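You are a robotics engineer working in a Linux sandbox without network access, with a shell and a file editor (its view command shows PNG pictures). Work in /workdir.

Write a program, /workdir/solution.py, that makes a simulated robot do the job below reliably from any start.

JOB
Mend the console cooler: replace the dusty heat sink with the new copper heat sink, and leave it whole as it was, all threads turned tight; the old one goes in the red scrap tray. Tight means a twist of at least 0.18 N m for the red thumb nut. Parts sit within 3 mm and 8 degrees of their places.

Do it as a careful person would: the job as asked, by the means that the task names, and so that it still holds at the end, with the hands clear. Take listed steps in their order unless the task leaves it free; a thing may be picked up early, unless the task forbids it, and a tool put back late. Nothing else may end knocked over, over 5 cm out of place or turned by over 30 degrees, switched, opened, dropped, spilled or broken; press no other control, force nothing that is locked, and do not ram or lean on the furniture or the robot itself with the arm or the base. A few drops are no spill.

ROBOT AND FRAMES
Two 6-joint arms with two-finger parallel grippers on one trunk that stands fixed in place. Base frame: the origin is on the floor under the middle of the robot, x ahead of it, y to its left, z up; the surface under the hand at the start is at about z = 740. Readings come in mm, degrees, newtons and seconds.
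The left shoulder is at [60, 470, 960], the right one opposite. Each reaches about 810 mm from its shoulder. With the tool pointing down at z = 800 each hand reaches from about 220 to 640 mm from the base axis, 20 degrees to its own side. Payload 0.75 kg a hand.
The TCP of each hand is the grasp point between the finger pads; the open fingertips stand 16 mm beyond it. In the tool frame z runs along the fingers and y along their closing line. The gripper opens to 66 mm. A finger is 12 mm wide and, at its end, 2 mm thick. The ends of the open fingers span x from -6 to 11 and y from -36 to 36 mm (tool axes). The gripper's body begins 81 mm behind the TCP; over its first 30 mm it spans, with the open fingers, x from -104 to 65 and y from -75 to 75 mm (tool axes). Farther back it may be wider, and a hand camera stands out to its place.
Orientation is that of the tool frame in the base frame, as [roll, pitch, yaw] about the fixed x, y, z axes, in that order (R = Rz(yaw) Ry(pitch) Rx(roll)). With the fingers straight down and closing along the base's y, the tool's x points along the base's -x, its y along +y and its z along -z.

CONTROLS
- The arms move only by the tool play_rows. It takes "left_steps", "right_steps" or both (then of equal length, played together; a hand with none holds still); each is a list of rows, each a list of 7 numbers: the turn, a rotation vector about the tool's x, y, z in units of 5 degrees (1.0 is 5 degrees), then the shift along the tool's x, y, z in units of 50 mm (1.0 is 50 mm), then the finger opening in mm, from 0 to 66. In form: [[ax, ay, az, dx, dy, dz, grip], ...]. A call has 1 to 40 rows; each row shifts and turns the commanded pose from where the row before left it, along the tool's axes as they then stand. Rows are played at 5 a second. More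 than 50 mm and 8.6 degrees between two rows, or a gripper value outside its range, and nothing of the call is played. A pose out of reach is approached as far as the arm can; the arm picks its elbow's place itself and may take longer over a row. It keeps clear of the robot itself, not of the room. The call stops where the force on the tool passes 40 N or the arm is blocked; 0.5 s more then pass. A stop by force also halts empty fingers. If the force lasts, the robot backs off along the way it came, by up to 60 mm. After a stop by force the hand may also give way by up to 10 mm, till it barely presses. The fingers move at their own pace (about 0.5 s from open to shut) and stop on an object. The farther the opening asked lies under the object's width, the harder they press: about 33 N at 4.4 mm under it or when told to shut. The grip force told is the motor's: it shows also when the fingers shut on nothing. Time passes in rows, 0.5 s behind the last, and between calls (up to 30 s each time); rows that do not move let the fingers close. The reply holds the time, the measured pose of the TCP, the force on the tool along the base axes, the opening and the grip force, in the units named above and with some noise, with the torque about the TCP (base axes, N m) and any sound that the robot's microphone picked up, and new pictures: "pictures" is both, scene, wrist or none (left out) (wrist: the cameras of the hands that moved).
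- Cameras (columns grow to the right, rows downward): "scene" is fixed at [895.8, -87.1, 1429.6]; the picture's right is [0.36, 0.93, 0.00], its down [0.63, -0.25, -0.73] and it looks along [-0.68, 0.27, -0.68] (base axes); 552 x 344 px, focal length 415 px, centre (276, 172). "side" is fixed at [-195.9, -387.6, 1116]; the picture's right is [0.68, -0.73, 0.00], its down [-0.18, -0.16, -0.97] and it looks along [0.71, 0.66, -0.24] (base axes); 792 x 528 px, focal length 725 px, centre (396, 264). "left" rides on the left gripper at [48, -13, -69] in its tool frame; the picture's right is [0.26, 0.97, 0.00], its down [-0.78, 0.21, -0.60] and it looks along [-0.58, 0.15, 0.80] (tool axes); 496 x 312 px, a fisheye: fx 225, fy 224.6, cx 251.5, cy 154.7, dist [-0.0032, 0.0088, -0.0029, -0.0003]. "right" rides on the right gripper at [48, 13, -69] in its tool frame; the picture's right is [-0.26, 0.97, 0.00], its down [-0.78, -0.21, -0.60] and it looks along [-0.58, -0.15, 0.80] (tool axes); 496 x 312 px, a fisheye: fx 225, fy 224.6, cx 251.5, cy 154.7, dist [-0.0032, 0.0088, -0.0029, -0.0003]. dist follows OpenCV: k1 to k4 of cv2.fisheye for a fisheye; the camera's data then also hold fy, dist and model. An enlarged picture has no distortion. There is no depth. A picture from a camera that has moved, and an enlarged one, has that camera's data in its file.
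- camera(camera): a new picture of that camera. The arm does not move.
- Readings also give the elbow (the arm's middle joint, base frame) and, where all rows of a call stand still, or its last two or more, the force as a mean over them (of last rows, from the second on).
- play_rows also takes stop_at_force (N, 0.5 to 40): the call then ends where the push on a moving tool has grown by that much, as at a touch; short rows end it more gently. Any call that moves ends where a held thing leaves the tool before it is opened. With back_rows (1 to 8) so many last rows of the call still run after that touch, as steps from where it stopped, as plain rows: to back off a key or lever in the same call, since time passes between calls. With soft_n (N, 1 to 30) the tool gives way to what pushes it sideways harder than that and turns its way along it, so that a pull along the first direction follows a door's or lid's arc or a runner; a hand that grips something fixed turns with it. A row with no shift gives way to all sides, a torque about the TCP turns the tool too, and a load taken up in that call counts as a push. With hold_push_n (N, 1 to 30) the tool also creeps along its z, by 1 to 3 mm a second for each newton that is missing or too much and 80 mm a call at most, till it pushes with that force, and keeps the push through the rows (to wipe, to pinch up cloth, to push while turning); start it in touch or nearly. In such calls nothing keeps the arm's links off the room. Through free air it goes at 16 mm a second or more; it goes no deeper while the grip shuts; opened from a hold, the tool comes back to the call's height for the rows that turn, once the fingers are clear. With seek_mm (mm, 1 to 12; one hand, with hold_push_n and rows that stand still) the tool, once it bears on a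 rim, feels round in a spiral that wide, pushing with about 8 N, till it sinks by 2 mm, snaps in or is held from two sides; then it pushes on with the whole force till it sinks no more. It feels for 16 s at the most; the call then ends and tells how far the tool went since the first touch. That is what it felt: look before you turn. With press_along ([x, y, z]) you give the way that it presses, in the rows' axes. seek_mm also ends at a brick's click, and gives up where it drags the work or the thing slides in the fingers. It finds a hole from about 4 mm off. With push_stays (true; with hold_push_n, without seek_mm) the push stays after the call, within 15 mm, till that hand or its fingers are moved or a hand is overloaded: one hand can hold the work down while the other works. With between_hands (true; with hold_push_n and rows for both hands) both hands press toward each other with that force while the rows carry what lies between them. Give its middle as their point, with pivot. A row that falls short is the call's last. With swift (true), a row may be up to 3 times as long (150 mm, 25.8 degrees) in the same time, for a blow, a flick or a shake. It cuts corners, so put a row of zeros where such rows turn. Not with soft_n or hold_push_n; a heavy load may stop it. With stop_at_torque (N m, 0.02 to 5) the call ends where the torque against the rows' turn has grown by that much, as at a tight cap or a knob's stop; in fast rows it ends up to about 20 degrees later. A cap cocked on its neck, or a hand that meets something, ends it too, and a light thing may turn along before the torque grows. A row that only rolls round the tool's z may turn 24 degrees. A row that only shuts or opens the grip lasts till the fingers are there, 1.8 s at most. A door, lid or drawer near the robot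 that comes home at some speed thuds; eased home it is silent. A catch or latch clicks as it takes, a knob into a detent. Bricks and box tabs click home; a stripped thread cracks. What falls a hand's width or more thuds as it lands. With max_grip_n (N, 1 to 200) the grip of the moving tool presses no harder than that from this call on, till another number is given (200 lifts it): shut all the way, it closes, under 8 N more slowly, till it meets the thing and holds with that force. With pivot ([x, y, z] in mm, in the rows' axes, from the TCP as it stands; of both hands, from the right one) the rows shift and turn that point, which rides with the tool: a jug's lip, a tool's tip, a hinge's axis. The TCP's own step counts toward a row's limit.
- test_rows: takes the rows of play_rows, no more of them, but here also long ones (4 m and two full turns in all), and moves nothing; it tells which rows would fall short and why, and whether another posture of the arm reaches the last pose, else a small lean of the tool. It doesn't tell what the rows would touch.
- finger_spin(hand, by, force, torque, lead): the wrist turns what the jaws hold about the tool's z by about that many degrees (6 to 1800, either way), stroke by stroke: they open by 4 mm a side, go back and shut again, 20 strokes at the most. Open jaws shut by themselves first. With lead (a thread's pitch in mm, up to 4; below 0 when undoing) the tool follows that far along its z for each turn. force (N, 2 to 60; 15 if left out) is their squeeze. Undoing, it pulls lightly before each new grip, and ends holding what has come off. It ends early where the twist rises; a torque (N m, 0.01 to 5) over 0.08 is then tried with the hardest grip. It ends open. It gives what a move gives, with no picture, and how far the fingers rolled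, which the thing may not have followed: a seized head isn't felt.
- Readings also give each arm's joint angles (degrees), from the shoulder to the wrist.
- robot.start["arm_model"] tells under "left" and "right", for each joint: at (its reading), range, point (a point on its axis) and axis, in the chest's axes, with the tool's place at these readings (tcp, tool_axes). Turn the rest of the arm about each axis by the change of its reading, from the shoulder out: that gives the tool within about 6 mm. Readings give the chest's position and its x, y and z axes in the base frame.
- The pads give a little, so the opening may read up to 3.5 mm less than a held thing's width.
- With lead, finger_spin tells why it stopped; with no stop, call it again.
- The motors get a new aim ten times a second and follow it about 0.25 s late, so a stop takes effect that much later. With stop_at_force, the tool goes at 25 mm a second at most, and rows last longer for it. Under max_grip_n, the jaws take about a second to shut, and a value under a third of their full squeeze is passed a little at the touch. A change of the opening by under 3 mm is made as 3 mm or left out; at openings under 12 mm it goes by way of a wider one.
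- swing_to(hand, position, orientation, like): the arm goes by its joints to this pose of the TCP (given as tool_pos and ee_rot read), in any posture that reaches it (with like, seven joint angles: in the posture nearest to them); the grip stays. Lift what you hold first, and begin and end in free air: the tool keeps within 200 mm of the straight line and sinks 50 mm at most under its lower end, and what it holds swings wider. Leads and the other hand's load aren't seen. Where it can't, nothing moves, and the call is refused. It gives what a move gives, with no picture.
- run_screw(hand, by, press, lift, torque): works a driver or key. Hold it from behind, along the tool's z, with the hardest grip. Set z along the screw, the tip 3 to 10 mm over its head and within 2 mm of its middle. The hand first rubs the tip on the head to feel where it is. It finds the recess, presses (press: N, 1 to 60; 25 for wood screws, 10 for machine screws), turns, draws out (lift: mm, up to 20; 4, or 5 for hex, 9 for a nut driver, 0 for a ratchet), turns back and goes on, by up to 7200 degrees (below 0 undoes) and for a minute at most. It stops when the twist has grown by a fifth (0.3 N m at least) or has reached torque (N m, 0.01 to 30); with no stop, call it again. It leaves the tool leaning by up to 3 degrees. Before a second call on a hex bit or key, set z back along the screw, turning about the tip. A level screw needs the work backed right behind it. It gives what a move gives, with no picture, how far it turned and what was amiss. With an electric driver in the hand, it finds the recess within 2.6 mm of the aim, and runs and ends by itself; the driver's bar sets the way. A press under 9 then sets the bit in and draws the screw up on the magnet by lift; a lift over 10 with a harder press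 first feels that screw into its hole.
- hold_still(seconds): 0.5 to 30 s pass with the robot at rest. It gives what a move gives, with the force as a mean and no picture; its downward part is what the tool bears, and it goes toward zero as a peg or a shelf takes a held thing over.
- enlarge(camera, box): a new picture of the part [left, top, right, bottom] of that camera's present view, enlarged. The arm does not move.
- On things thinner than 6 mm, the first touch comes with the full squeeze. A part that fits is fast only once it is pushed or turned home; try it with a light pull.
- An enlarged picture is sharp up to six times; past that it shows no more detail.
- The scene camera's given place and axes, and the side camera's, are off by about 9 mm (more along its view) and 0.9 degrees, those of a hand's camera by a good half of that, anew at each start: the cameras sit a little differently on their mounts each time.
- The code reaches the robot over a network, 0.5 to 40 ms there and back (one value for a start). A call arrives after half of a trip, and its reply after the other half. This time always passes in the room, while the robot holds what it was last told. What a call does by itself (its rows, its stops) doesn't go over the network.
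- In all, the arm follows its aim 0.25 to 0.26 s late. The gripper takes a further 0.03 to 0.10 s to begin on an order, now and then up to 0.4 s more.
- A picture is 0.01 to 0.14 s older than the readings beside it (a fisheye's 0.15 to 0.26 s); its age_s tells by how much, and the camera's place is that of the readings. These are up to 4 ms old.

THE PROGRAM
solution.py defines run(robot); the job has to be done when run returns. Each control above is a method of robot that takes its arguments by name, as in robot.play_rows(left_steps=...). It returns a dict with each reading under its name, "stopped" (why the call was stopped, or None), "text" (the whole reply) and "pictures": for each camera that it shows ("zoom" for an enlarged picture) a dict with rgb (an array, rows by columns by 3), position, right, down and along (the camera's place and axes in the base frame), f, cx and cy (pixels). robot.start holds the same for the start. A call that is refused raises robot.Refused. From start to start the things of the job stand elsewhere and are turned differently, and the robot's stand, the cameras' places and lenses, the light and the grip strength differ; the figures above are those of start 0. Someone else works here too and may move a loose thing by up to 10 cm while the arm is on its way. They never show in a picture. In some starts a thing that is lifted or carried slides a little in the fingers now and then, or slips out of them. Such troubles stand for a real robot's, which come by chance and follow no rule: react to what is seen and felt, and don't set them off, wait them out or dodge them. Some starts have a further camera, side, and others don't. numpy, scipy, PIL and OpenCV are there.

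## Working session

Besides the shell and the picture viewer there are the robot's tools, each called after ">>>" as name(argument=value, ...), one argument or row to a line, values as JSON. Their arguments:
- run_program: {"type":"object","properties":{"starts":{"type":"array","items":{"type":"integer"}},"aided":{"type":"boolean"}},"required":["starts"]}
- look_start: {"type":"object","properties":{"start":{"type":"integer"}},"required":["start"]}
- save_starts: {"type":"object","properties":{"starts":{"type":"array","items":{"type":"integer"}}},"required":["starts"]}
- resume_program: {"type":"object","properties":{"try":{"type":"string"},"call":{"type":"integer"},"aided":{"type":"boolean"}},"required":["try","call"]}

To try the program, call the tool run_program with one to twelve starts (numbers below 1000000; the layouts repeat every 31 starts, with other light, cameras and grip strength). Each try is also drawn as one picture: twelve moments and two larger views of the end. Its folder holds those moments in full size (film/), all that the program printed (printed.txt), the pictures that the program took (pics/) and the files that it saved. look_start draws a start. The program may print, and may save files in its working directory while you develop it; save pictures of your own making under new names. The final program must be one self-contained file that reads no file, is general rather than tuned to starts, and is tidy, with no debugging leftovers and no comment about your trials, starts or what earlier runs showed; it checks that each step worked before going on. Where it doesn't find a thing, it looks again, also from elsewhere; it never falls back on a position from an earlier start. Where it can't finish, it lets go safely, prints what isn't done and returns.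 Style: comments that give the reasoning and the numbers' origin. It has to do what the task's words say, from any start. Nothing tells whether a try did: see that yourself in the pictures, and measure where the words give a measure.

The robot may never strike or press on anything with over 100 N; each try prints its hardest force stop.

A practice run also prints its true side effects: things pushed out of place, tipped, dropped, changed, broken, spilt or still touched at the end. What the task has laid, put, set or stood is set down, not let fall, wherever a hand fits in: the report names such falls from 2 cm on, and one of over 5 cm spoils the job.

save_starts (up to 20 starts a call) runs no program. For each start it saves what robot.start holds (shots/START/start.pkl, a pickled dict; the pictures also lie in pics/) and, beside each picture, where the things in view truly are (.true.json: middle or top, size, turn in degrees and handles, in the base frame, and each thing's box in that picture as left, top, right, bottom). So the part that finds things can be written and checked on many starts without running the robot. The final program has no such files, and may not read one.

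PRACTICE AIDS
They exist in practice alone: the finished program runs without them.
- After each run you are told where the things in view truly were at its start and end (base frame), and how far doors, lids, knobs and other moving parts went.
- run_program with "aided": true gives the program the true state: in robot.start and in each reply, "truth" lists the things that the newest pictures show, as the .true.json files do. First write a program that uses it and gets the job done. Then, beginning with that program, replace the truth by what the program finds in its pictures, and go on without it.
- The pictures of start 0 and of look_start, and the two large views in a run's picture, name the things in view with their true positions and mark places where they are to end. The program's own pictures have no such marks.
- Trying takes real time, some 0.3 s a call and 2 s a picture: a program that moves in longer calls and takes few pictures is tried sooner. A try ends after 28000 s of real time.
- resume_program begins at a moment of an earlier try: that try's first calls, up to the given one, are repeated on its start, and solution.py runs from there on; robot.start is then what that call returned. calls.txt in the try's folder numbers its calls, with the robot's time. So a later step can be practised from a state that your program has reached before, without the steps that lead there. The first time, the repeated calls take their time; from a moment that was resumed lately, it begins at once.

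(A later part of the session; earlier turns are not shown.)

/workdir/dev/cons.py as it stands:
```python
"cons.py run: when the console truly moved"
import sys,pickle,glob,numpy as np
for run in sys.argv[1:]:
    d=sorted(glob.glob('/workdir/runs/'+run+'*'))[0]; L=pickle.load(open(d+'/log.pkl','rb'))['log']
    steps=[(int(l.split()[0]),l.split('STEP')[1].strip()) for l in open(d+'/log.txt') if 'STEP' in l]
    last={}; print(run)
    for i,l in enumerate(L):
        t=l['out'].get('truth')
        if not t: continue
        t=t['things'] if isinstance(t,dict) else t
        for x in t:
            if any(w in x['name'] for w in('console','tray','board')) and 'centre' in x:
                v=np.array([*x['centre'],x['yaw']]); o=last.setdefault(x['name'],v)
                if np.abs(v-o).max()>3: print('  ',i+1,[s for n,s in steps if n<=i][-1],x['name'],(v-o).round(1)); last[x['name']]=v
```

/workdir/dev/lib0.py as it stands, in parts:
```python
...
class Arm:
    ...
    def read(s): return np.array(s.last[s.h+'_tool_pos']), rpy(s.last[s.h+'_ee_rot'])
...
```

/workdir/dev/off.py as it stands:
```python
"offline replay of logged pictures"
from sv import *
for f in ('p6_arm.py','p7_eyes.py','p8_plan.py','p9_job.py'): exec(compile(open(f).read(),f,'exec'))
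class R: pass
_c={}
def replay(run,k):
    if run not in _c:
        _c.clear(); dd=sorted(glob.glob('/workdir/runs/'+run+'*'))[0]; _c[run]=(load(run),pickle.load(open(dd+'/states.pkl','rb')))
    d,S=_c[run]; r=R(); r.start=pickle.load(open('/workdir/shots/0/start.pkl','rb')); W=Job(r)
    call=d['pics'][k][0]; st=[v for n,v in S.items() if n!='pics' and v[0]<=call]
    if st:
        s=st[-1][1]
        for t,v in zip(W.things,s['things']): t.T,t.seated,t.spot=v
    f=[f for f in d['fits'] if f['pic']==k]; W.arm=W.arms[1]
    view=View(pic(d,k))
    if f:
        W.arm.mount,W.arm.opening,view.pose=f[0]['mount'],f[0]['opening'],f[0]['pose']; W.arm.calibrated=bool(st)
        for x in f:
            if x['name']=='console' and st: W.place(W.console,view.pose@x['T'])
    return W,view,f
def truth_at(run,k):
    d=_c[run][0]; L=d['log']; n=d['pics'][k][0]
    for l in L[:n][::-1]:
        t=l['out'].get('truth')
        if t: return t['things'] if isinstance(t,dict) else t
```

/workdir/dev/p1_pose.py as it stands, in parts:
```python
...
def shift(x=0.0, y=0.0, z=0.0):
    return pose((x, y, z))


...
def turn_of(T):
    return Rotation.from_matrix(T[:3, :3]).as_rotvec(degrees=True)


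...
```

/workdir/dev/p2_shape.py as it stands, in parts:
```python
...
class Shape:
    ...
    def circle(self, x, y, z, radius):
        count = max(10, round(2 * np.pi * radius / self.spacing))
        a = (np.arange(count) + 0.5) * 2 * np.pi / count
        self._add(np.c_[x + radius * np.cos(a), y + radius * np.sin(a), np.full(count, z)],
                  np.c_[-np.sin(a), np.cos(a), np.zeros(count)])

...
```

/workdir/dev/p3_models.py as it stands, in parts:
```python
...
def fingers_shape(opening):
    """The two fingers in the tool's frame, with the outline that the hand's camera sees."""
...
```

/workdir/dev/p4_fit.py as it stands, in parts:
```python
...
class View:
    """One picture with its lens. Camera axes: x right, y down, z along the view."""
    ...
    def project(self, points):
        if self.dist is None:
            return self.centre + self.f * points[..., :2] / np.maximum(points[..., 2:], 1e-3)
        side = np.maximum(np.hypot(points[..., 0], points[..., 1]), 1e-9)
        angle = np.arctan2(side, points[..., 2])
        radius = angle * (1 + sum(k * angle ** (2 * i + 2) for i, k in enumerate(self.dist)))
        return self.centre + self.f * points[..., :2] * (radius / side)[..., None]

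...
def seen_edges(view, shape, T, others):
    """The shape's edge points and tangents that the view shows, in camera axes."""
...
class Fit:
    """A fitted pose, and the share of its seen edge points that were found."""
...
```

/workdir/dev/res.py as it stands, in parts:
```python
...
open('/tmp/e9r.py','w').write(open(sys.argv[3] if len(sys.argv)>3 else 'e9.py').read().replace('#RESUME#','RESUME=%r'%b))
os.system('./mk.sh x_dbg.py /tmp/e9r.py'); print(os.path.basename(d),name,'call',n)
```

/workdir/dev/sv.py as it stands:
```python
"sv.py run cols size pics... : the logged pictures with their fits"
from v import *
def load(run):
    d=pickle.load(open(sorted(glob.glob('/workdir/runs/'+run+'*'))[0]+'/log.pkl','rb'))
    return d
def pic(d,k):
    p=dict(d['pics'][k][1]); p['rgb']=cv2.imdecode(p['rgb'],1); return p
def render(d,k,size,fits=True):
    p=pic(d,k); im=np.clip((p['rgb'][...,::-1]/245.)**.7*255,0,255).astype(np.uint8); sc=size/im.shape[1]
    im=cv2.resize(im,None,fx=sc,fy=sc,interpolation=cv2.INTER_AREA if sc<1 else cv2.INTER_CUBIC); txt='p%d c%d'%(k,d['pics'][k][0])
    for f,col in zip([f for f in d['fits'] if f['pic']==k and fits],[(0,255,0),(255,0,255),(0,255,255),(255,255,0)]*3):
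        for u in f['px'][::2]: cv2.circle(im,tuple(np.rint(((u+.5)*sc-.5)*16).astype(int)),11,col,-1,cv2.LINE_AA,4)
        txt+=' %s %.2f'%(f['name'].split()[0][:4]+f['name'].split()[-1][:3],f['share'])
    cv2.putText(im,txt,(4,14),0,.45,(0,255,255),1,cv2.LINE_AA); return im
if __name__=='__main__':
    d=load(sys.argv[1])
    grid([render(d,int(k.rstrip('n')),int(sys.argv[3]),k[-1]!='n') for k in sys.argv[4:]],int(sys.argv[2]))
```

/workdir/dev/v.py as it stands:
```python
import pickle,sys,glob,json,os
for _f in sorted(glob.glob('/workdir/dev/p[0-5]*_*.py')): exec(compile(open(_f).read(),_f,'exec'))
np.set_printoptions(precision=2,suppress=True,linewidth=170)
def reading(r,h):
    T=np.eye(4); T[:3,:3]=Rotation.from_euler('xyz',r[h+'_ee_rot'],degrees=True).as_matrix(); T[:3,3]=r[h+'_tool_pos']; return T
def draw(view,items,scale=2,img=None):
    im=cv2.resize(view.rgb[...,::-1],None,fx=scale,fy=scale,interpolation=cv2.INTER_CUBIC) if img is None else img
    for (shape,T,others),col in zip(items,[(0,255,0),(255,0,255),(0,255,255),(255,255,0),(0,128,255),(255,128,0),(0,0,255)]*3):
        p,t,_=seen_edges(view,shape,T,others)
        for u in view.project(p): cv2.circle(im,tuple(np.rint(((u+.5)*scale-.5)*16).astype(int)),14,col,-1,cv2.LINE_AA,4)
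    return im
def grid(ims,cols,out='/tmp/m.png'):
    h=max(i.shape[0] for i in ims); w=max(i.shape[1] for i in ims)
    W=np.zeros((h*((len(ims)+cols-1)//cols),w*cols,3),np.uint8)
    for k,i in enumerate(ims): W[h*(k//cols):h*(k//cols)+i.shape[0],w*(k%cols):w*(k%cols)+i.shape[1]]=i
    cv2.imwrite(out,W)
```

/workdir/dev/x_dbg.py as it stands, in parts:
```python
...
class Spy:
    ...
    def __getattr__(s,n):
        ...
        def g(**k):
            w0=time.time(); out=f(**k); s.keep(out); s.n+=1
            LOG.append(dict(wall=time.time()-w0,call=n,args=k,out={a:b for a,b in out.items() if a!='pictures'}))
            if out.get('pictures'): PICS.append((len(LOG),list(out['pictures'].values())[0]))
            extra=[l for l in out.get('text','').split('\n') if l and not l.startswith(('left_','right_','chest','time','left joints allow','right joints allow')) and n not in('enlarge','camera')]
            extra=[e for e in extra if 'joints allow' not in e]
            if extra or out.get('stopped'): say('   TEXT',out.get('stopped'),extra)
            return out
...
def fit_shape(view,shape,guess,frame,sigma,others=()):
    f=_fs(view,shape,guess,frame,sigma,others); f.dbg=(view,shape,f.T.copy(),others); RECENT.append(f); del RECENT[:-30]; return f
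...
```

```bash
cd /workdir/dev; python3 cons.py 036_start4 036_start31 036_start32; cut -c1-230 ../runs/036_start4/log.txt | sed -n '20,110p'
```

```text
  60   113   lift miss [0.5 0.5 1.9] [1.1, -1.4, -5.6] 40.9
  64   116   fit p19 console 0.89 563 moved [ 0.3 -0.6 -0.1  0.   0.   0.3]
  69   121   grip 28.0 31.9 [0.4, 2.4, -0.9] [365.7 109.6 857. ]
  70   123    TEXT stopped in row 5 (left hand): the held thing left the tool; the commanded pose is now the measured one ['stopped in row 5 (left hand): the held thing left the tool; the commanded pose is now the measured one']
  70   123 RECOVER the fingers slid off the first thumb nut | console 383 63 801 y-84 t0; copper 458 -110 768 y-177 t0; collar 388 64 813 y-84 t0; fan 388 64 822 y-84 t0; bar 389 64 834 y-84 t0; nut 383 111 846 y-83 t0; nut 393 16
  72   126   lift miss [-0.7  0.7  2.4] [0.9, -1.1, -4.8] 11.9
  76   132   fit p20 console 0.58 615 moved [-3.8  5.3 -0.3 -0.1 -0.1 -4.6]
  83   139   grip 27.3 31.6 [-0.5, 2.9, 0.7] [376.2 116.5 857.6]
  84   141    TEXT stopped in row 4 (left hand): the force on the tool passed its limit at 40 N (the readings are from after the stop); the commanded pose is now the measured one ['stops so far: 1, the hardest at 40 N', 'stopped i
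  84   141 RECOVER the fingers slid off the first thumb nut | console 386 65 801 y-85 t0; copper 458 -110 768 y-177 t0; collar 391 65 813 y-85 t0; fan 391 65 822 y-85 t0; bar 392 65 834 y-85 t0; nut 387 113 846 y-77 t0; nut 395 17
  85   142    TEXT None ['stops so far: 1, the hardest at 40 N']
  86   144    TEXT None ['stops so far: 1, the hardest at 40 N']
  86   144   lift miss [0.1 0.8 0. ] [0.7, -1.9, -5.8] 11.9
  87   144    TEXT None ['stops so far: 1, the hardest at 40 N']
  88   147    TEXT None ['stops so far: 1, the hardest at 40 N']
  89   148    TEXT None ['stops so far: 1, the hardest at 40 N']
  90   148   fit p21 console 0.83 610 moved [-0.9  7.2  0.3  0.3  0.  -1.4]
  91   150    TEXT None ['stops so far: 1, the hardest at 40 N']
  92   150    TEXT None ['stops so far: 1, the hardest at 40 N']
  93   151    TEXT None ['stops so far: 1, the hardest at 40 N']
  94   152    TEXT None ['stops so far: 1, the hardest at 40 N']
  95   153    TEXT None ['stops so far: 1, the hardest at 40 N']
  96   154    TEXT None ['stops so far: 1, the hardest at 40 N']
  97   155    TEXT None ['stops so far: 1, the hardest at 40 N']
  98   156    TEXT None ['stops so far: 1, the hardest at 40 N']
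  98   156   grip 26.2 32.2 [-1.4, 0.7, 6.5] [384.3 115.2 861.5]
  99   159    TEXT None ['stops so far: 1, the hardest at 40 N']
  99   159   rolled to -165 26.2 [0.22, 0.2, 0.04] [2.3, -2.1, 9.7] [384.5 115.1 861.9]
 100   163    TEXT None ['stops so far: 1, the hardest at 40 N']
 101   164    TEXT None ['stops so far: 1, the hardest at 40 N']
 102   164   fit p22 console 0.18 557 moved [-2.7 -7.8  0.2 -0.2  0.1 -0.1]
 102   164   fit p22 console 0.58 638 moved [-19.6 -21.6   0.1  -0.1   0.1  12.6]
 102   164   fit p22 first thumb nut 0.61 218 moved [-0.4 -0.4 -0.9  0.  -0.1  0. ]
 102   164   rise 0.5 -> 0.9
 103   167    TEXT None ['stops so far: 1, the hardest at 40 N']
 104   168    TEXT None ['stops so far: 1, the hardest at 40 N']
 105   169    TEXT None ['stops so far: 1, the hardest at 40 N']
 106   170    TEXT None ['stops so far: 1, the hardest at 40 N']
 107   172    TEXT None ['stops so far: 1, the hardest at 40 N']
 107   172   grip 24.8 9.7 [1.3, -0.4, 3.1] [351.3 129.5 860.9]
 108   175    TEXT stopped in row 8 (left hand): the held thing left the tool; the commanded pose is now the measured one ['stops so far: 1, the hardest at 40 N', 'stopped in row 8 (left hand): the held thing left the tool; the co
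 108   175 RECOVER the fingers slid off the first thumb nut | console 370 68 801 y-72 t0; copper 458 -110 768 y-177 t0; collar 375 70 813 y-72 t0; fan 375 70 822 y-72 t0; bar 374 70 834 y-73 t0; nut 360 115 848 y54 t0; nut 389 24 
 109   176    TEXT None ['stops so far: 1, the hardest at 40 N']
 110   178    TEXT None ['stops so far: 1, the hardest at 40 N']
 110   178   lift miss [-3.2  3.7 -6.8] [0.7, -0.5, -5.0] 11.9
 111   179    TEXT None ['stops so far: 1, the hardest at 40 N']
 112   186    TEXT None ['stops so far: 1, the hardest at 40 N']
 113   186    TEXT None ['stops so far: 1, the hardest at 40 N']
 114   186   fit p23 console 0.58 521 moved [ 3.3  2.6 -0.2  0.3 -0.2  0.6]
 115   188    TEXT None ['stops so far: 1, the hardest at 40 N']
 116   189    TEXT None ['stops so far: 1, the hardest at 40 N']
 117   190    TEXT None ['stops so far: 1, the hardest at 40 N']
 118   190    TEXT None ['stops so far: 1, the hardest at 40 N']
 119   191    TEXT None ['stops so far: 1, the hardest at 40 N']
 120   194    TEXT None ['stops so far: 1, the hardest at 40 N']
 120   194   grip 25.5 10.0 [3.3, -6.6, -0.1] [347.4 125.  858. ]
 121   196    TEXT stopped in row 6 (left hand): the held thing left the tool; the commanded pose is now the measured one ['stops so far: 1, the hardest at 40 N', 'stopped in row 6 (left hand): the held thing left the tool; the co
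 121   196 RECOVER the fingers slid off the first thumb nut | console 370 70 801 y-73 t0; copper 458 -110 768 y-177 t0; collar 375 72 813 y-73 t0; fan 375 72 822 y-73 t0; bar 374 72 834 y-73 t0; nut 360 117 848 y14 t0; nut 389 26 
 122   197    TEXT None ['stops so far: 1, the hardest at 40 N']
 123   199    TEXT None ['stops so far: 1, the hardest at 40 N']
 123   199   lift miss [-1.   1.  -0.2] [0.3, -1.5, -5.1] 11.9
 124   200    TEXT None ['stops so far: 1, the hardest at 40 N']
 125   204    TEXT None ['stops so far: 1, the hardest at 40 N']
 126   205    TEXT None ['stops so far: 1, the hardest at 40 N']
 127   205   fit p24 console 0.89 533 moved [ 8.9  0.6 -0.1 -0.2  0.1 -0.8]
 128   207    TEXT None ['stops so far: 1, the hardest at 40 N']
 129   208    TEXT None ['stops so far: 1, the hardest at 40 N']
 130   209    TEXT None ['stops so far: 1, the hardest at 40 N']
 131   210    TEXT None ['stops so far: 1, the hardest at 40 N']
 132   212    TEXT None ['stops so far: 1, the hardest at 40 N']
 132   212   grip 28.7 9.9 [1.6, -0.5, -0.1] [356.5 120.  857.9]
 133   214    TEXT stopped in row 6 (left hand): the held thing left the tool; the commanded pose is now the measured one ['stops so far: 1, the hardest at 40 N', 'stopped in row 6 (left hand): the held thing left the tool; the co
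 133   214 RECOVER the fingers slid off the first thumb nut | console 369 73 801 y-74 t0; copper 458 -110 768 y-177 t0; collar 374 75 813 y-73 t0; fan 374 74 822 y-73 t0; bar 374 74 834 y-73 t0; nut 360 120 848 y68 t0; nut 387 28 
 134   215    TEXT None ['stops so far: 1, the hardest at 40 N']
 135   217    TEXT None ['stops so far: 1, the hardest at 40 N']
 135   217   lift miss [-1.1  0.6 -1.4] [0.5, -1.5, -5.4] 11.9
 136   218    TEXT None ['stops so far: 1, the hardest at 40 N']
 137   222    TEXT None ['stops so far: 1, the hardest at 40 N']
 138   223    TEXT None ['stops so far: 1, the hardest at 40 N']
 139   223   fit p25 console 0.88 556 moved [-2.8 -0.3  0.  -0.1  0.  -0.9]
 140   224    TEXT None ['stops so far: 1, the hardest at 40 N']
 141   225    TEXT None ['stops so far: 1, the hardest at 40 N']
 142   226    TEXT None ['stops so far: 1, the hardest at 40 N']
 143   227    TEXT None ['stops so far: 1, the hardest at 40 N']
 144   228    TEXT None ['stops so far: 1, the hardest at 40 N']
 145   230    TEXT None ['stops so far: 1, the hardest at 40 N']
 145   230   grip 28.3 9.6 [1.4, -2.9, 0.4] [356.  122.9 857.1]
 146   232    TEXT stopped in row 5 (left hand): the held thing left the tool; the commanded pose is now the measured one ['stops so far: 1, the hardest at 40 N', 'stopped in row 5 (left hand): the held thing left the tool; the co
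 146   232 RECOVER the fingers slid off the first thumb nut | console 369 76 801 y-75 t0; copper 458 -110 768 y-177 t0; collar 374 77 813 y-74 t0; fan 374 77 822 y-74 t0; bar 374 77 834 y-74 t0; nut 361 123 848 y137 t0; nut 386 31
 147   233    TEXT None ['stops so far: 1, the hardest at 40 N']
 148   235    TEXT None ['stops so far: 1, the hardest at 40 N']Traceback (most recent call last):
  File "/workdir/dev/cons.py", line 5, in <module>
    steps=[(int(l.split()[0]),l.split('STEP')[1].strip()) for l in open(d+'/log.txt') if 'STEP' in l]
            ~~~^^^^^^^^^^^^^^
ValueError: invalid literal for int() with base 10: "say('STEP',name);"
```

```bash
cd /workdir/dev; sed -i "s/if 'STEP' in l\]/if 'STEP' in l and l.split()[0].isdigit()]/" cons.py
python3 - <<'E'
import re
s=open('x_dbg.py').read()
s=s.replace("extra=[e for e in extra if 'joints allow' not in e]","extra=[e for e in extra if 'joints allow' not in e and not e.startswith(('stops so far','stopped in'))]")
open('x_dbg.py','w').write(s)
E
grep -v "stops so far: 1, the hardest at 40 N'\]" ../runs/036_start4/log.txt | cut -c1-200 | sed -n '1,20p'; python3 cons.py 036_start31 036_start32; cat ../runs/036_start4/printed.txt | tail -20 | cut -c1-300
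```

```text
   0     0 STEP look the workplace over
   4     7   cand p0 console [('0.29', 362, 40), ('0.09', 584, -224), ('0.09', 266, 400)]
   8    13   cand p1 console [('0.11', 389, 76), ('0.05', 572, -101), ('0.04', 473, 193)]
  10    15   fit p2 console 0.73 1214 moved [ -7.5  -8.3  -7.9  -2.    6.8 179.6]
  27    46 calibrated left [ 1.68 -1.61  0.99 -4.    0.92 -3.82] [ 44.53 -12.58 -69.29] console [377.81  61.66 751.94] -78.3
  30    52   cand p9 job board [('0.32', 379, 27), ('0.28', 703, 258), ('0.23', 568, 105)]
  30    52   fit p9 job board 0.93 127 moved [-1.2 -0.7 -2.7  0.4  0.4 -0.6]
  33    59   cand p10 scrap tray [('0.17', 429, 269), ('0.07', 512, 267), ('0.03', 365, 224)]
  35    61   fit p11 scrap tray 0.86 143 moved [ 1.8  1.  -1.4  1.5  1.   1.3]
  35    61   cand p11 copper heat sink [('0.06', 428, 308), ('0.05', 456, 276), ('0.05', 378, 276)]
  38    66   cand p12 copper heat sink [('0.26', 781, 153), ('0.18', 780, 195), ('0.07', 742, 169)]
  40    68   fit p13 copper heat sink 0.45 784 moved [ 12.9 -49.5  21.5   6.5  22.7 165.3]
  42    76   fit p14 copper heat sink 0.38 1025 moved [-29.2 -33.3  -0.4  -7.6   3.4 -10. ]
  45    85   cand p15 copper heat sink [('0.24', 456, -109), ('0.10', 414, -108), ('0.07', 498, -105)]
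  47    87   fit p16 copper heat sink 0.92 1023 moved [-0.1 -3.6 -0.5  0.6  0.5 93.4]
  50    94 STEP take off the first thumb nut
  53   105   fit p18 console 0.90 568 moved [-0.1  0.2 -0.3  0.1  0.1  0.1]
  58   110   grip 29.0 32.2 [-0.9, 1.3, 0.7] [366.4 108.2 858.1]
  58   110 RECOVER the fingers missed the first thumb nut | console 374 58 801 y-79 t0; copper 458 -110 768 y-177 t0; collar 380 59 813 y-79 t0; fan 380 59 822 y-79 t0; bar 380 59 834 y-79 t0; nut 370
  60   113   lift miss [0.5 0.5 1.9] [1.1, -1.4, -5.6] 40.9
036_start31
   771 screw on the second thumb nut open games console [-8.  4.  0. -3.]
   798 screw on the second thumb nut open games console [-9.  3.  0. -4.]
   799 screw on the second thumb nut open games console [  7. -41.   0.  11.]
   826 screw on the second thumb nut open games console [ 6. -9.  0.  3.]
   841 screw on the second thumb nut open games console [-8.  2.  0. -3.]
036_start32
   91 take off the first thumb nut open games console [15.  6.  0.  5.]
Trying again: the fingers missed the first thumb nut
Trying again: the fingers slid off the first thumb nut
Trying again: the fingers slid off the first thumb nut
Trying again: the fingers slid off the first thumb nut
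Trying again: the fingers slid off the first thumb nut
Trying again: the fingers slid off the first thumb nut
Trying again: the fingers slid off the first thumb nut
Trying again: the fingers slid off the first thumb nut
Trying again: the fingers missed the first thumb nut
take off the first thumb nut
^^^^^^^^^^^^^^^^^^^^^^^^^^^^^^^^^^^^
  File "solution.py", line 1680, in stroke
    self.grip_nut(nut, force)
    ~~~~~~~~~~~~~^^^^^^^^^^^^
  File "solution.py", line 1673, in grip_nut
    raise Trouble(f'the fingers missed the {nut.name}')
<run_path>.Trouble: the fingers missed the first thumb nut

cpu 33.137439288
```

```bash
cd /workdir/dev; python3 - <<'E'
import json,glob
for s in range(31):
    f=sorted(glob.glob(f'/workdir/shots/{s}/pics/*scene.true.json'))[0]; t=json.load(open(f)); t=t['things'] if isinstance(t,dict) else t
    print(s,[ (x['name'][:12],x.get('size')) for x in t if 'nut' in x['name']][:1])
E
grep -n "grip" ../runs/036_start*/log.txt | grep -v TEXT | awk '{print $1,$4,$5,$6}' | awk -F'[/:]' '{print $3, $5}' | head -0; python3 sv.py 036_start4 3 480 3 4 17 18 19 20
```

```text
0 [('red thumb nu', [28.0, 28.0, 15.0])]
1 [('red thumb nu', [28.0, 28.0, 15.0])]
2 [('red thumb nu', [28.0, 28.0, 15.0])]
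3 [('red thumb nu', [28.0, 28.0, 15.0])]
4 [('red thumb nu', [28.0, 28.0, 15.0])]
5 [('red thumb nu', [28.0, 28.0, 15.0])]
6 [('red thumb nu', [28.0, 28.0, 15.0])]
7 [('red thumb nu', [28.0, 28.0, 15.0])]
8 [('red thumb nu', [28.0, 28.0, 15.0])]
9 [('red thumb nu', [28.0, 28.0, 15.0])]
10 [('red thumb nu', [28.0, 28.0, 15.0])]
11 [('red thumb nu', [28.0, 28.0, 15.0])]
12 [('red thumb nu', [28.0, 28.0, 15.0])]
13 [('red thumb nu', [28.0, 28.0, 15.0])]
14 [('red thumb nu', [28.0, 28.0, 15.0])]
15 [('red thumb nu', [28.0, 28.0, 15.0])]
16 [('red thumb nu', [28.0, 28.0, 15.0])]
17 [('red thumb nu', [28.0, 28.0, 15.0])]
18 [('red thumb nu', [28.0, 28.0, 15.0])]
19 [('red thumb nu', [28.0, 28.0, 15.0])]
20 [('red thumb nu', [28.0, 28.0, 15.0])]
21 [('red thumb nu', [28.0, 28.0, 15.0])]
22 [('red thumb nu', [28.0, 28.0, 15.0])]
23 [('red thumb nu', [28.0, 28.0, 15.0])]
24 [('red thumb nu', [28.0, 28.0, 15.0])]
25 [('red thumb nu', [28.0, 28.0, 15.0])]
26 [('red thumb nu', [28.0, 28.0, 15.0])]
27 [('red thumb nu', [28.0, 28.0, 15.0])]
28 [('red thumb nu', [28.0, 28.0, 15.0])]
29 [('red thumb nu', [28.0, 28.0, 15.0])]
30 [('red thumb nu', [28.0, 28.0, 15.0])]
```

View /tmp/m.png

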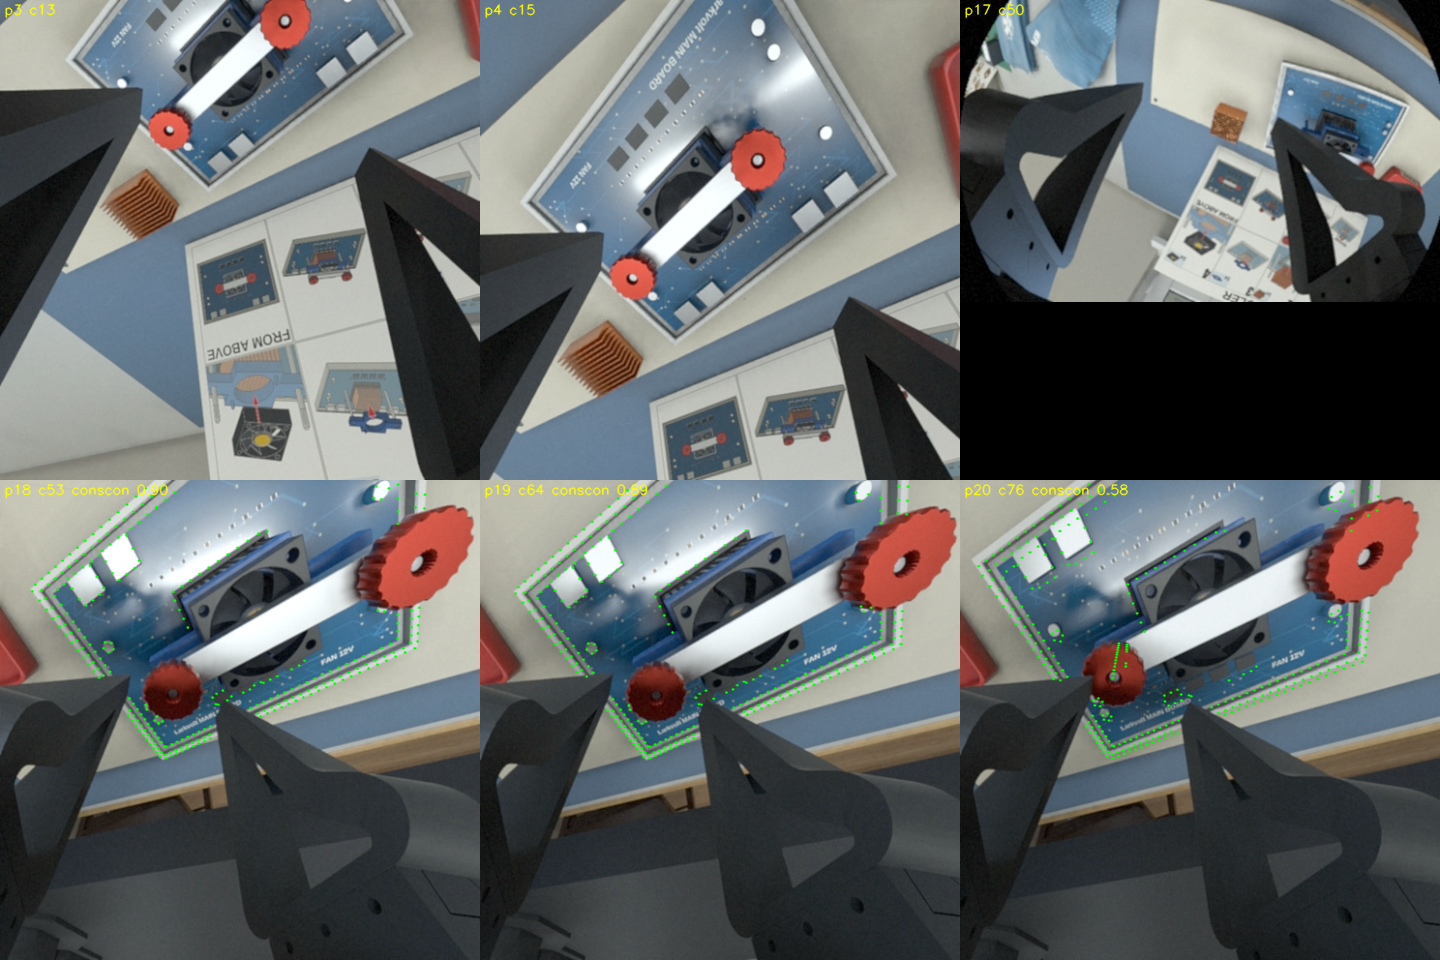

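```bash
cd /workdir/dev; cat v.py; cat > ff.py <<'E'
"ff.py runs: the finger fit of the first calibration"
from off import *
ims=[]
for run in sys.argv[1:]:
    d=load(run); L=d['log']
    ks=[k for k,(n,p) in enumerate(d['pics']) if L[n-1]['call']=='enlarge' and list(L[n-1]['args']['box'])==[130,50,370,290]]
    for k in ks[:1]:
        n=d['pics'][k][0]; side=L[n-1]['args']['camera']; view=View(pic(d,k)); out=[l for l in L[:n] if side+'_opening' in l['out']][-1]['out']
        R=shift(*out[side+'_tool_pos']); R[:3,:3]=Rotation.from_euler('xyz',out[side+'_ee_rot'],degrees=True).as_matrix()
        mount=inv(R)@view.told; T=inv(mount); sh=fingers_shape(min(out[side+'_opening'],66))
        for spread in (7,2):
            fit=fit_shape(view,sh,T,T@shift(*mount[:3,3]),[spread]*3+[.4]*3); T=fit.T
        print(run,side,out[side+'_opening'],'%.2f'%fit.share,inv(T)[:3,3].round(1),turn_of(inv(mount)@inv(T)).round(2),view.f)
        im=render(d,k,700,False); sc=700/view.rgb.shape[1]
        for u in view.project(seen_edges(view,sh,T,())[0])[::3]: cv2.circle(im,tuple(np.rint(((u+.5)*sc-.5)*16).astype(int)),14,(0,255,0),-1,cv2.LINE_AA,4)
        ims.append(im)
grid(ims[:2],2)
E
python3 ff.py 036_start4 036_start32 036_start31 036_start6 036_start8 036_start25 036_start30 036_start9
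```

```text
import pickle,sys,glob,json,os
for _f in sorted(glob.glob('/workdir/dev/p[0-5]*_*.py')): exec(compile(open(_f).read(),_f,'exec'))
np.set_printoptions(precision=2,suppress=True,linewidth=170)
def reading(r,h):
    T=np.eye(4); T[:3,:3]=Rotation.from_euler('xyz',r[h+'_ee_rot'],degrees=True).as_matrix(); T[:3,3]=r[h+'_tool_pos']; return T
def draw(view,items,scale=2,img=None):
    im=cv2.resize(view.rgb[...,::-1],None,fx=scale,fy=scale,interpolation=cv2.INTER_CUBIC) if img is None else img
    for (shape,T,others),col in zip(items,[(0,255,0),(255,0,255),(0,255,255),(255,255,0),(0,128,255),(255,128,0),(0,0,255)]*3):
        p,t,_=seen_edges(view,shape,T,others)
        for u in view.project(p): cv2.circle(im,tuple(np.rint(((u+.5)*scale-.5)*16).astype(int)),14,col,-1,cv2.LINE_AA,4)
    return im
def grid(ims,cols,out='/tmp/m.png'):
    h=max(i.shape[0] for i in ims); w=max(i.shape[1] for i in ims)
    W=np.zeros((h*((len(ims)+cols-1)//cols),w*cols,3),np.uint8)
    for k,i in enumerate(ims): W[h*(k//cols):h*(k//cols)+i.shape[0],w*(k%cols):w*(k%cols)+i.shape[1]]=i
    cv2.imwrite(out,W)
036_start4 left 66.1 0.98 [ 44.4 -14.7 -76.5] [ 0.31 -0.08 -0.26] 360.3
036_start32 right 66.1 0.97 [ 45.2  12.6 -73.1] [ 0.33 -0.3   0.16] 360.3
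036_start31 left 65.9 0.98 [ 39.5 -12.8 -69.5] [-0.39 -1.36 -0.03] 360.3
036_start6 right 66.1 0.97 [ 46.7  14.3 -70.2] [-0.21 -0.25 -0.14] 360.3
036_start8 right 66.0 0.97 [ 49.4  10.  -74.3] [-0.51 -0.32  0.19] 360.3
036_start25 right 65.9 0.98 [ 53.7  18.1 -76.8] [ 0.08  0.06 -0.14] 360.3
036_start30 right 66.1 0.98 [ 50.3   8.7 -69. ] [-0.18 -0.4   0.47] 360.3
036_start9 left 66.0 0.99 [ 50.2  -7.7 -67.9] [-0.13  0.03 -0.04] 360.3
```

View /tmp/m.png

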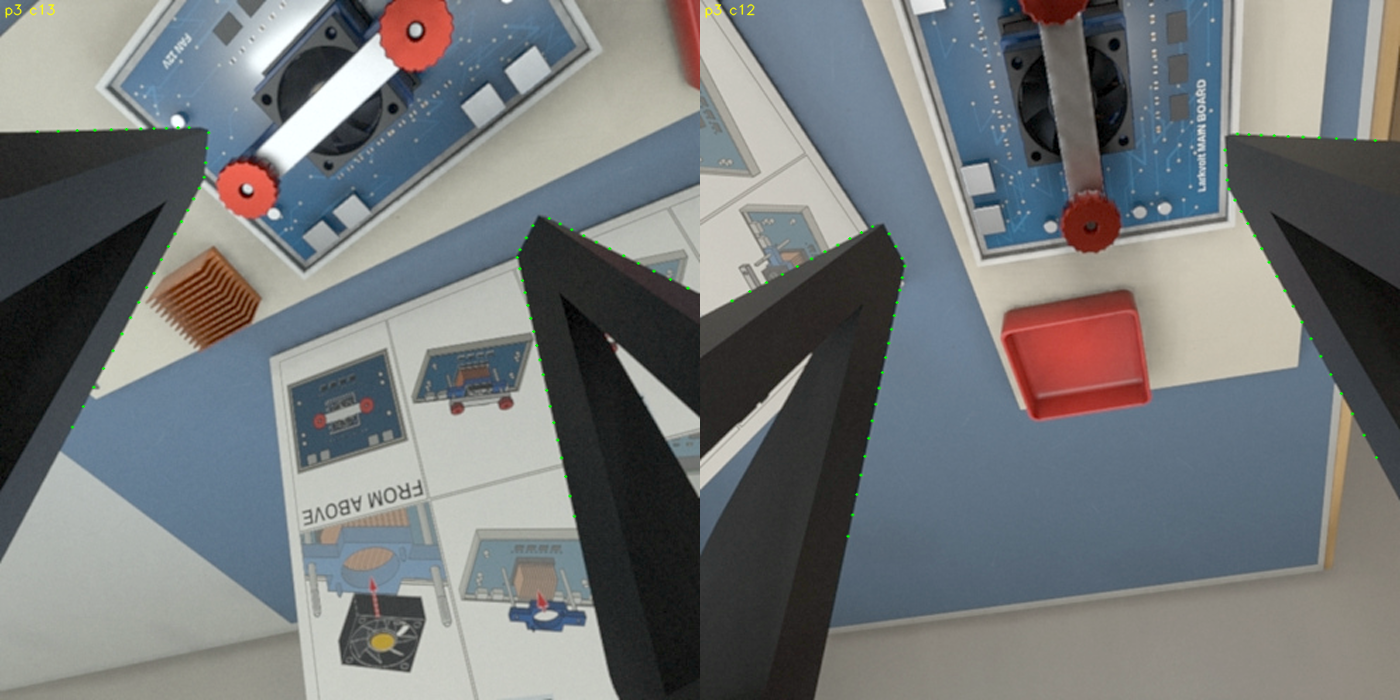

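```bash
cd /workdir/dev; grep -h calibrated ../runs/036_start{4,32,31,6,8,25,30,9}/log.txt | cut -c1-200; python3 - <<'E'
exec(open('off.py').read())
for run in ['036_start4','036_start32']:
    dd=sorted(glob.glob('/workdir/runs/'+run+'*'))[0]; S=pickle.load(open(dd+'/states.pkl','rb')); d=load(run)
    for side in ('left','right'):
        p=dict(S['pics'][side]); p['rgb']=np.zeros(p['rgb'],np.uint8); print({k:v for k,v in p.items() if k in('f','fy','cx','cy','dist','age_s')})
    for n,p in d['pics'][:8]: print(n,d['log'][n-1]['args'],p['f'],p['cx'],p['cy'],p.get('dist'))
E
```

```text
  27    46 calibrated left [ 1.68 -1.61  0.99 -4.    0.92 -3.82] [ 44.53 -12.58 -69.29] console [377.81  61.66 751.94] -78.3
  26    43 calibrated right [-0.34  0.37 -0.42  0.91 -0.12 -0.23] [ 45.39  12.65 -72.99] console [ 398.24 -120.19  752.02] -139.8
  27    45 calibrated left [ 1.85 -0.2   0.28 -3.36 -0.37  2.01] [ 39.48 -12.83 -69.4 ] console [380.21 103.39 752.01] -85.4
 345   542 calibrated right [ 0.27  1.36 -2.35 -1.55  0.46 -4.66] [ 53.45   5.76 -78.31] console [379.72 102.93 751.99] -85.6
  26    43 calibrated right [-0.43  0.49 -0.26 -0.24  1.02 -4.69] [ 46.86  14.48 -70.2 ] console [ 356.79 -164.78  752.  ] -143.7
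  26    43 calibrated right [0.22 0.13 0.19 0.09 1.09 0.76] [ 49.66   9.97 -74.32] console [ 369.1  -171.43  751.99] -123.4
  26    43 calibrated right [-0.29 -0.   -0.03  0.47 -0.91  2.27] [ 53.94  18.   -76.77] console [ 358.39 -136.28  751.98] -137.6
  26    44 calibrated right [-1.    0.34 -0.73  2.76 -0.15 -1.33] [ 50.41   8.62 -68.97] console [ 414.17 -120.2   752.  ] -113.9
  27    45 calibrated left [-0.1  -0.21  0.9  -0.16 -0.16  0.32] [ 50.17  -7.4  -67.96] console [378.25  66.12 751.98] -82.5
{'f': 225.0, 'cx': 251.5, 'cy': 154.7, 'fy': 224.6, 'dist': array([-0.  ,  0.01, -0.  , -0.  ]), 'age_s': 0.206}
{'f': 225.0, 'cx': 251.5, 'cy': 154.7, 'fy': 224.6, 'dist': array([-0.  ,  0.01, -0.  , -0.  ]), 'age_s': 0.234}
4 {'camera': 'scene'} 472.6 276.0 172.0 None
8 {'camera': 'left'} 225.0 251.5 154.7 [-0.    0.01 -0.   -0.  ]
10 {'camera': 'left', 'box': [171, 0, 372, 201]} 419.7 189.5 396.0 None
13 {'camera': 'left', 'box': [130, 50, 370, 290]} 360.3 251.8 209.2 None
15 {'camera': 'left', 'box': [146, 0, 362, 215]} 389.7 240.9 368.0 None
18 {'camera': 'left', 'box': [154, 0, 380, 226]} 365.5 205.7 354.9 None
21 {'camera': 'left', 'box': [178, 0, 424, 245]} 300.1 124.2 332.4 None
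24 {'camera': 'left', 'box': [151, 0, 373, 222]} 375.5 218.9 359.8 None
{'f': 225.0, 'cx': 251.5, 'cy': 154.7, 'fy': 224.6, 'dist': array([-0.  ,  0.01, -0.  , -0.  ]), 'age_s': 0.196}
{'f': 225.0, 'cx': 251.5, 'cy': 154.7, 'fy': 224.6, 'dist': array([-0.  ,  0.01, -0.  , -0.  ]), 'age_s': 0.223}
4 {'camera': 'scene'} 472.6 276.0 172.0 None
7 {'camera': 'right'} 225.0 251.5 154.7 [-0.    0.01 -0.   -0.  ]
9 {'camera': 'right', 'box': [170, 0, 333, 163]} 541.1 247.8 473.2 None
12 {'camera': 'right', 'box': [130, 50, 370, 290]} 360.3 251.8 209.2 None
14 {'camera': 'right', 'box': [154, 0, 340, 185]} 465.1 261.8 422.1 None
17 {'camera': 'right', 'box': [121, 0, 337, 216]} 383.3 310.5 371.4 None
20 {'camera': 'right', 'box': [116, 0, 359, 242]} 333.7 284.6 331.7 None
23 {'camera': 'right', 'box': [127, 0, 372, 244]} 332.6 253.1 326.7 None
```

```bash
cd /workdir/dev; cat > ff2.py <<'E'
from off import *
import time
rng=np.random.default_rng(1)
for run in sys.argv[1:]:
    d=load(run); L=d['log']
    ks=[k for k,(n,p) in enumerate(d['pics']) if L[n-1]['call']=='enlarge' and list(L[n-1]['args']['box'])==[130,50,370,290]]
    for k in ks:
        n=d['pics'][k][0]; side=L[n-1]['args']['camera']; view=View(pic(d,k)); out=[l for l in L[:n] if side+'_opening' in l['out']][-1]['out']
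        mount=inv(reading(out,side))@view.told; sh=fingers_shape(min(out[side+'_opening'],66)); res=[]; res2=[]
        for t in range(8):
            g=inv(mount@shift(*rng.normal(size=3)*(1.5,1.5,2.5))); T=g
            for spread in (7,2):
                fit=fit_shape(view,sh,T,T@shift(*mount[:3,3]),[spread]*3+[.4]*3); T=fit.T
            res.append((fit.share,*inv(T)[:3,3]))
            t0=time.time(); best=Fit(g)
            for spread in (7,4,2):
                best=max((fit_shape(view,sh,shift(z=z)@best.T,np.eye(4),[spread]*3+[.5]*3) for z in (-spread,0,spread)),key=lambda f:f.share)
            res2.append((best.share,*inv(best.T)[:3,3])); dt=time.time()-t0
        res=np.array(res); res2=np.array(res2); print(run,side,'old',res[:,0].min().round(2),np.median(res[:,1:],0).round(1),np.ptp(res[:,1:],axis=0).round(1),'new',res2[:,0].min().round(2),np.median(res2[:,1:],0).round(1),np.ptp(res2[:,1:],axis=0).round(1),'%.1f'%dt)
E
python3 ff2.py 036_start{4,32,31,6,8,25,30,9,3,7,10,12} 035_start{1,2,5,11,18,19}
```

```text
036_start4 left old 0.98 [ 44.4 -14.7 -76.5] [0. 0. 0.] new 0.98 [ 44.4 -14.7 -76.5] [0. 0. 0.] 0.5
036_start32 right old 0.97 [ 45.2  12.6 -73.1] [0. 0. 0.] new 0.97 [ 45.2  12.6 -73.1] [0. 0. 0.] 0.4
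036_start31 left old 0.98 [ 39.5 -12.8 -69.5] [0. 0. 0.] new 0.98 [ 39.5 -12.7 -69.5] [0. 0. 0.] 0.5
036_start31 right old 0.95 [ 53.2   6.3 -78.3] [0. 0. 0.] new 0.95 [ 53.2   6.3 -78.3] [0. 0. 0.] 0.5
036_start6 right old 0.97 [ 46.7  14.3 -70.2] [0. 0. 0.] new 0.97 [ 46.7  14.4 -70.2] [0. 0. 0.] 0.5
036_start8 right old 0.97 [ 49.4  10.  -74.3] [0. 0. 0.] new 0.97 [ 49.4  10.  -74.3] [0. 0. 0.] 0.5
036_start25 right old 0.98 [ 53.7  18.1 -76.8] [0. 0. 0.] new 0.98 [ 53.7  18.1 -76.8] [0. 0. 0.] 0.5
036_start30 right old 0.98 [ 50.3   8.7 -69. ] [0. 0. 0.] new 0.98 [ 50.3   8.7 -69. ] [0. 0. 0.] 0.3
036_start9 left old 0.99 [ 50.2  -7.7 -67.9] [0. 0. 0.] new 0.99 [ 50.2  -7.7 -67.9] [0. 0. 0.] 0.3
036_start3 right old 0.96 [ 41.   12.1 -66.3] [0. 0. 0.] new 0.96 [ 41.   12.1 -66.3] [0. 0. 0.] 0.3
036_start7 right old 0.97 [ 43.2  10.  -62.2] [0. 0. 0.] new 0.97 [ 43.2  10.  -62.2] [0. 0. 0.] 0.3
036_start10 right old 0.97 [ 39.8  13.6 -68.2] [0. 0. 0.] new 0.97 [ 39.8  13.5 -68.2] [0. 0. 0.] 0.3
036_start12 left old 0.97 [ 38.2  -6.3 -64.4] [0. 0. 0.] new 0.97 [ 38.2  -6.3 -64.4] [0. 0. 0.] 0.3
036_start12 right old 0.92 [ 53.6  16.  -69. ] [0. 0. 0.] new 0.92 [ 53.6  15.9 -69. ] [0. 0. 0.] 0.3
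035_start1 right old 0.97 [ 55.   11.2 -73.2] [0. 0. 0.] new 0.97 [ 55.   11.2 -73.2] [0. 0. 0.] 0.4
035_start2 left old 0.98 [ 41.  -14.  -66.1] [0. 0. 0.] new 0.98 [ 41.  -14.  -66.1] [0. 0. 0.] 0.4
035_start2 right old 0.96 [ 55.1  12.3 -75.9] [0. 0. 0.] new 0.96 [ 55.1  12.3 -75.8] [0. 0. 0.] 0.4
035_start5 right old 0.97 [ 47.7  10.5 -64.9] [0. 0. 0.] new 0.97 [ 47.7  10.4 -64.9] [0. 0. 0.] 0.4
035_start11 right old 0.96 [ 45.5  13.4 -67.3] [0. 0. 0.] new 0.96 [ 45.5  13.5 -67.3] [0. 0. 0.] 0.4
035_start11 left old 0.98 [ 49.2  -8.8 -68.5] [0. 0. 0.] new 0.98 [ 49.2  -8.8 -68.5] [0. 0. 0.] 0.4
035_start18 left old 0.97 [ 48.7  -8.3 -76.8] [0. 0. 0.] new 0.97 [ 48.7  -8.3 -76.8] [0. 0. 0.] 0.3
035_start18 right old 0.94 [ 46.4  13.8 -64.5] [0. 0. 0.] new 0.94 [ 46.3  13.8 -64.5] [0. 0. 0.] 0.3
035_start19 left old 0.98 [ 41.4 -15.9 -67. ] [0. 0. 0.] new 0.98 [ 41.4 -15.9 -67. ] [0. 0. 0.] 0.4
035_start19 right old 0.9 [ 52.2  14.4 -77.2] [0. 0. 0.] new 0.9 [ 52.2  14.3 -77.3] [0. 0. 0.] 0.4
```

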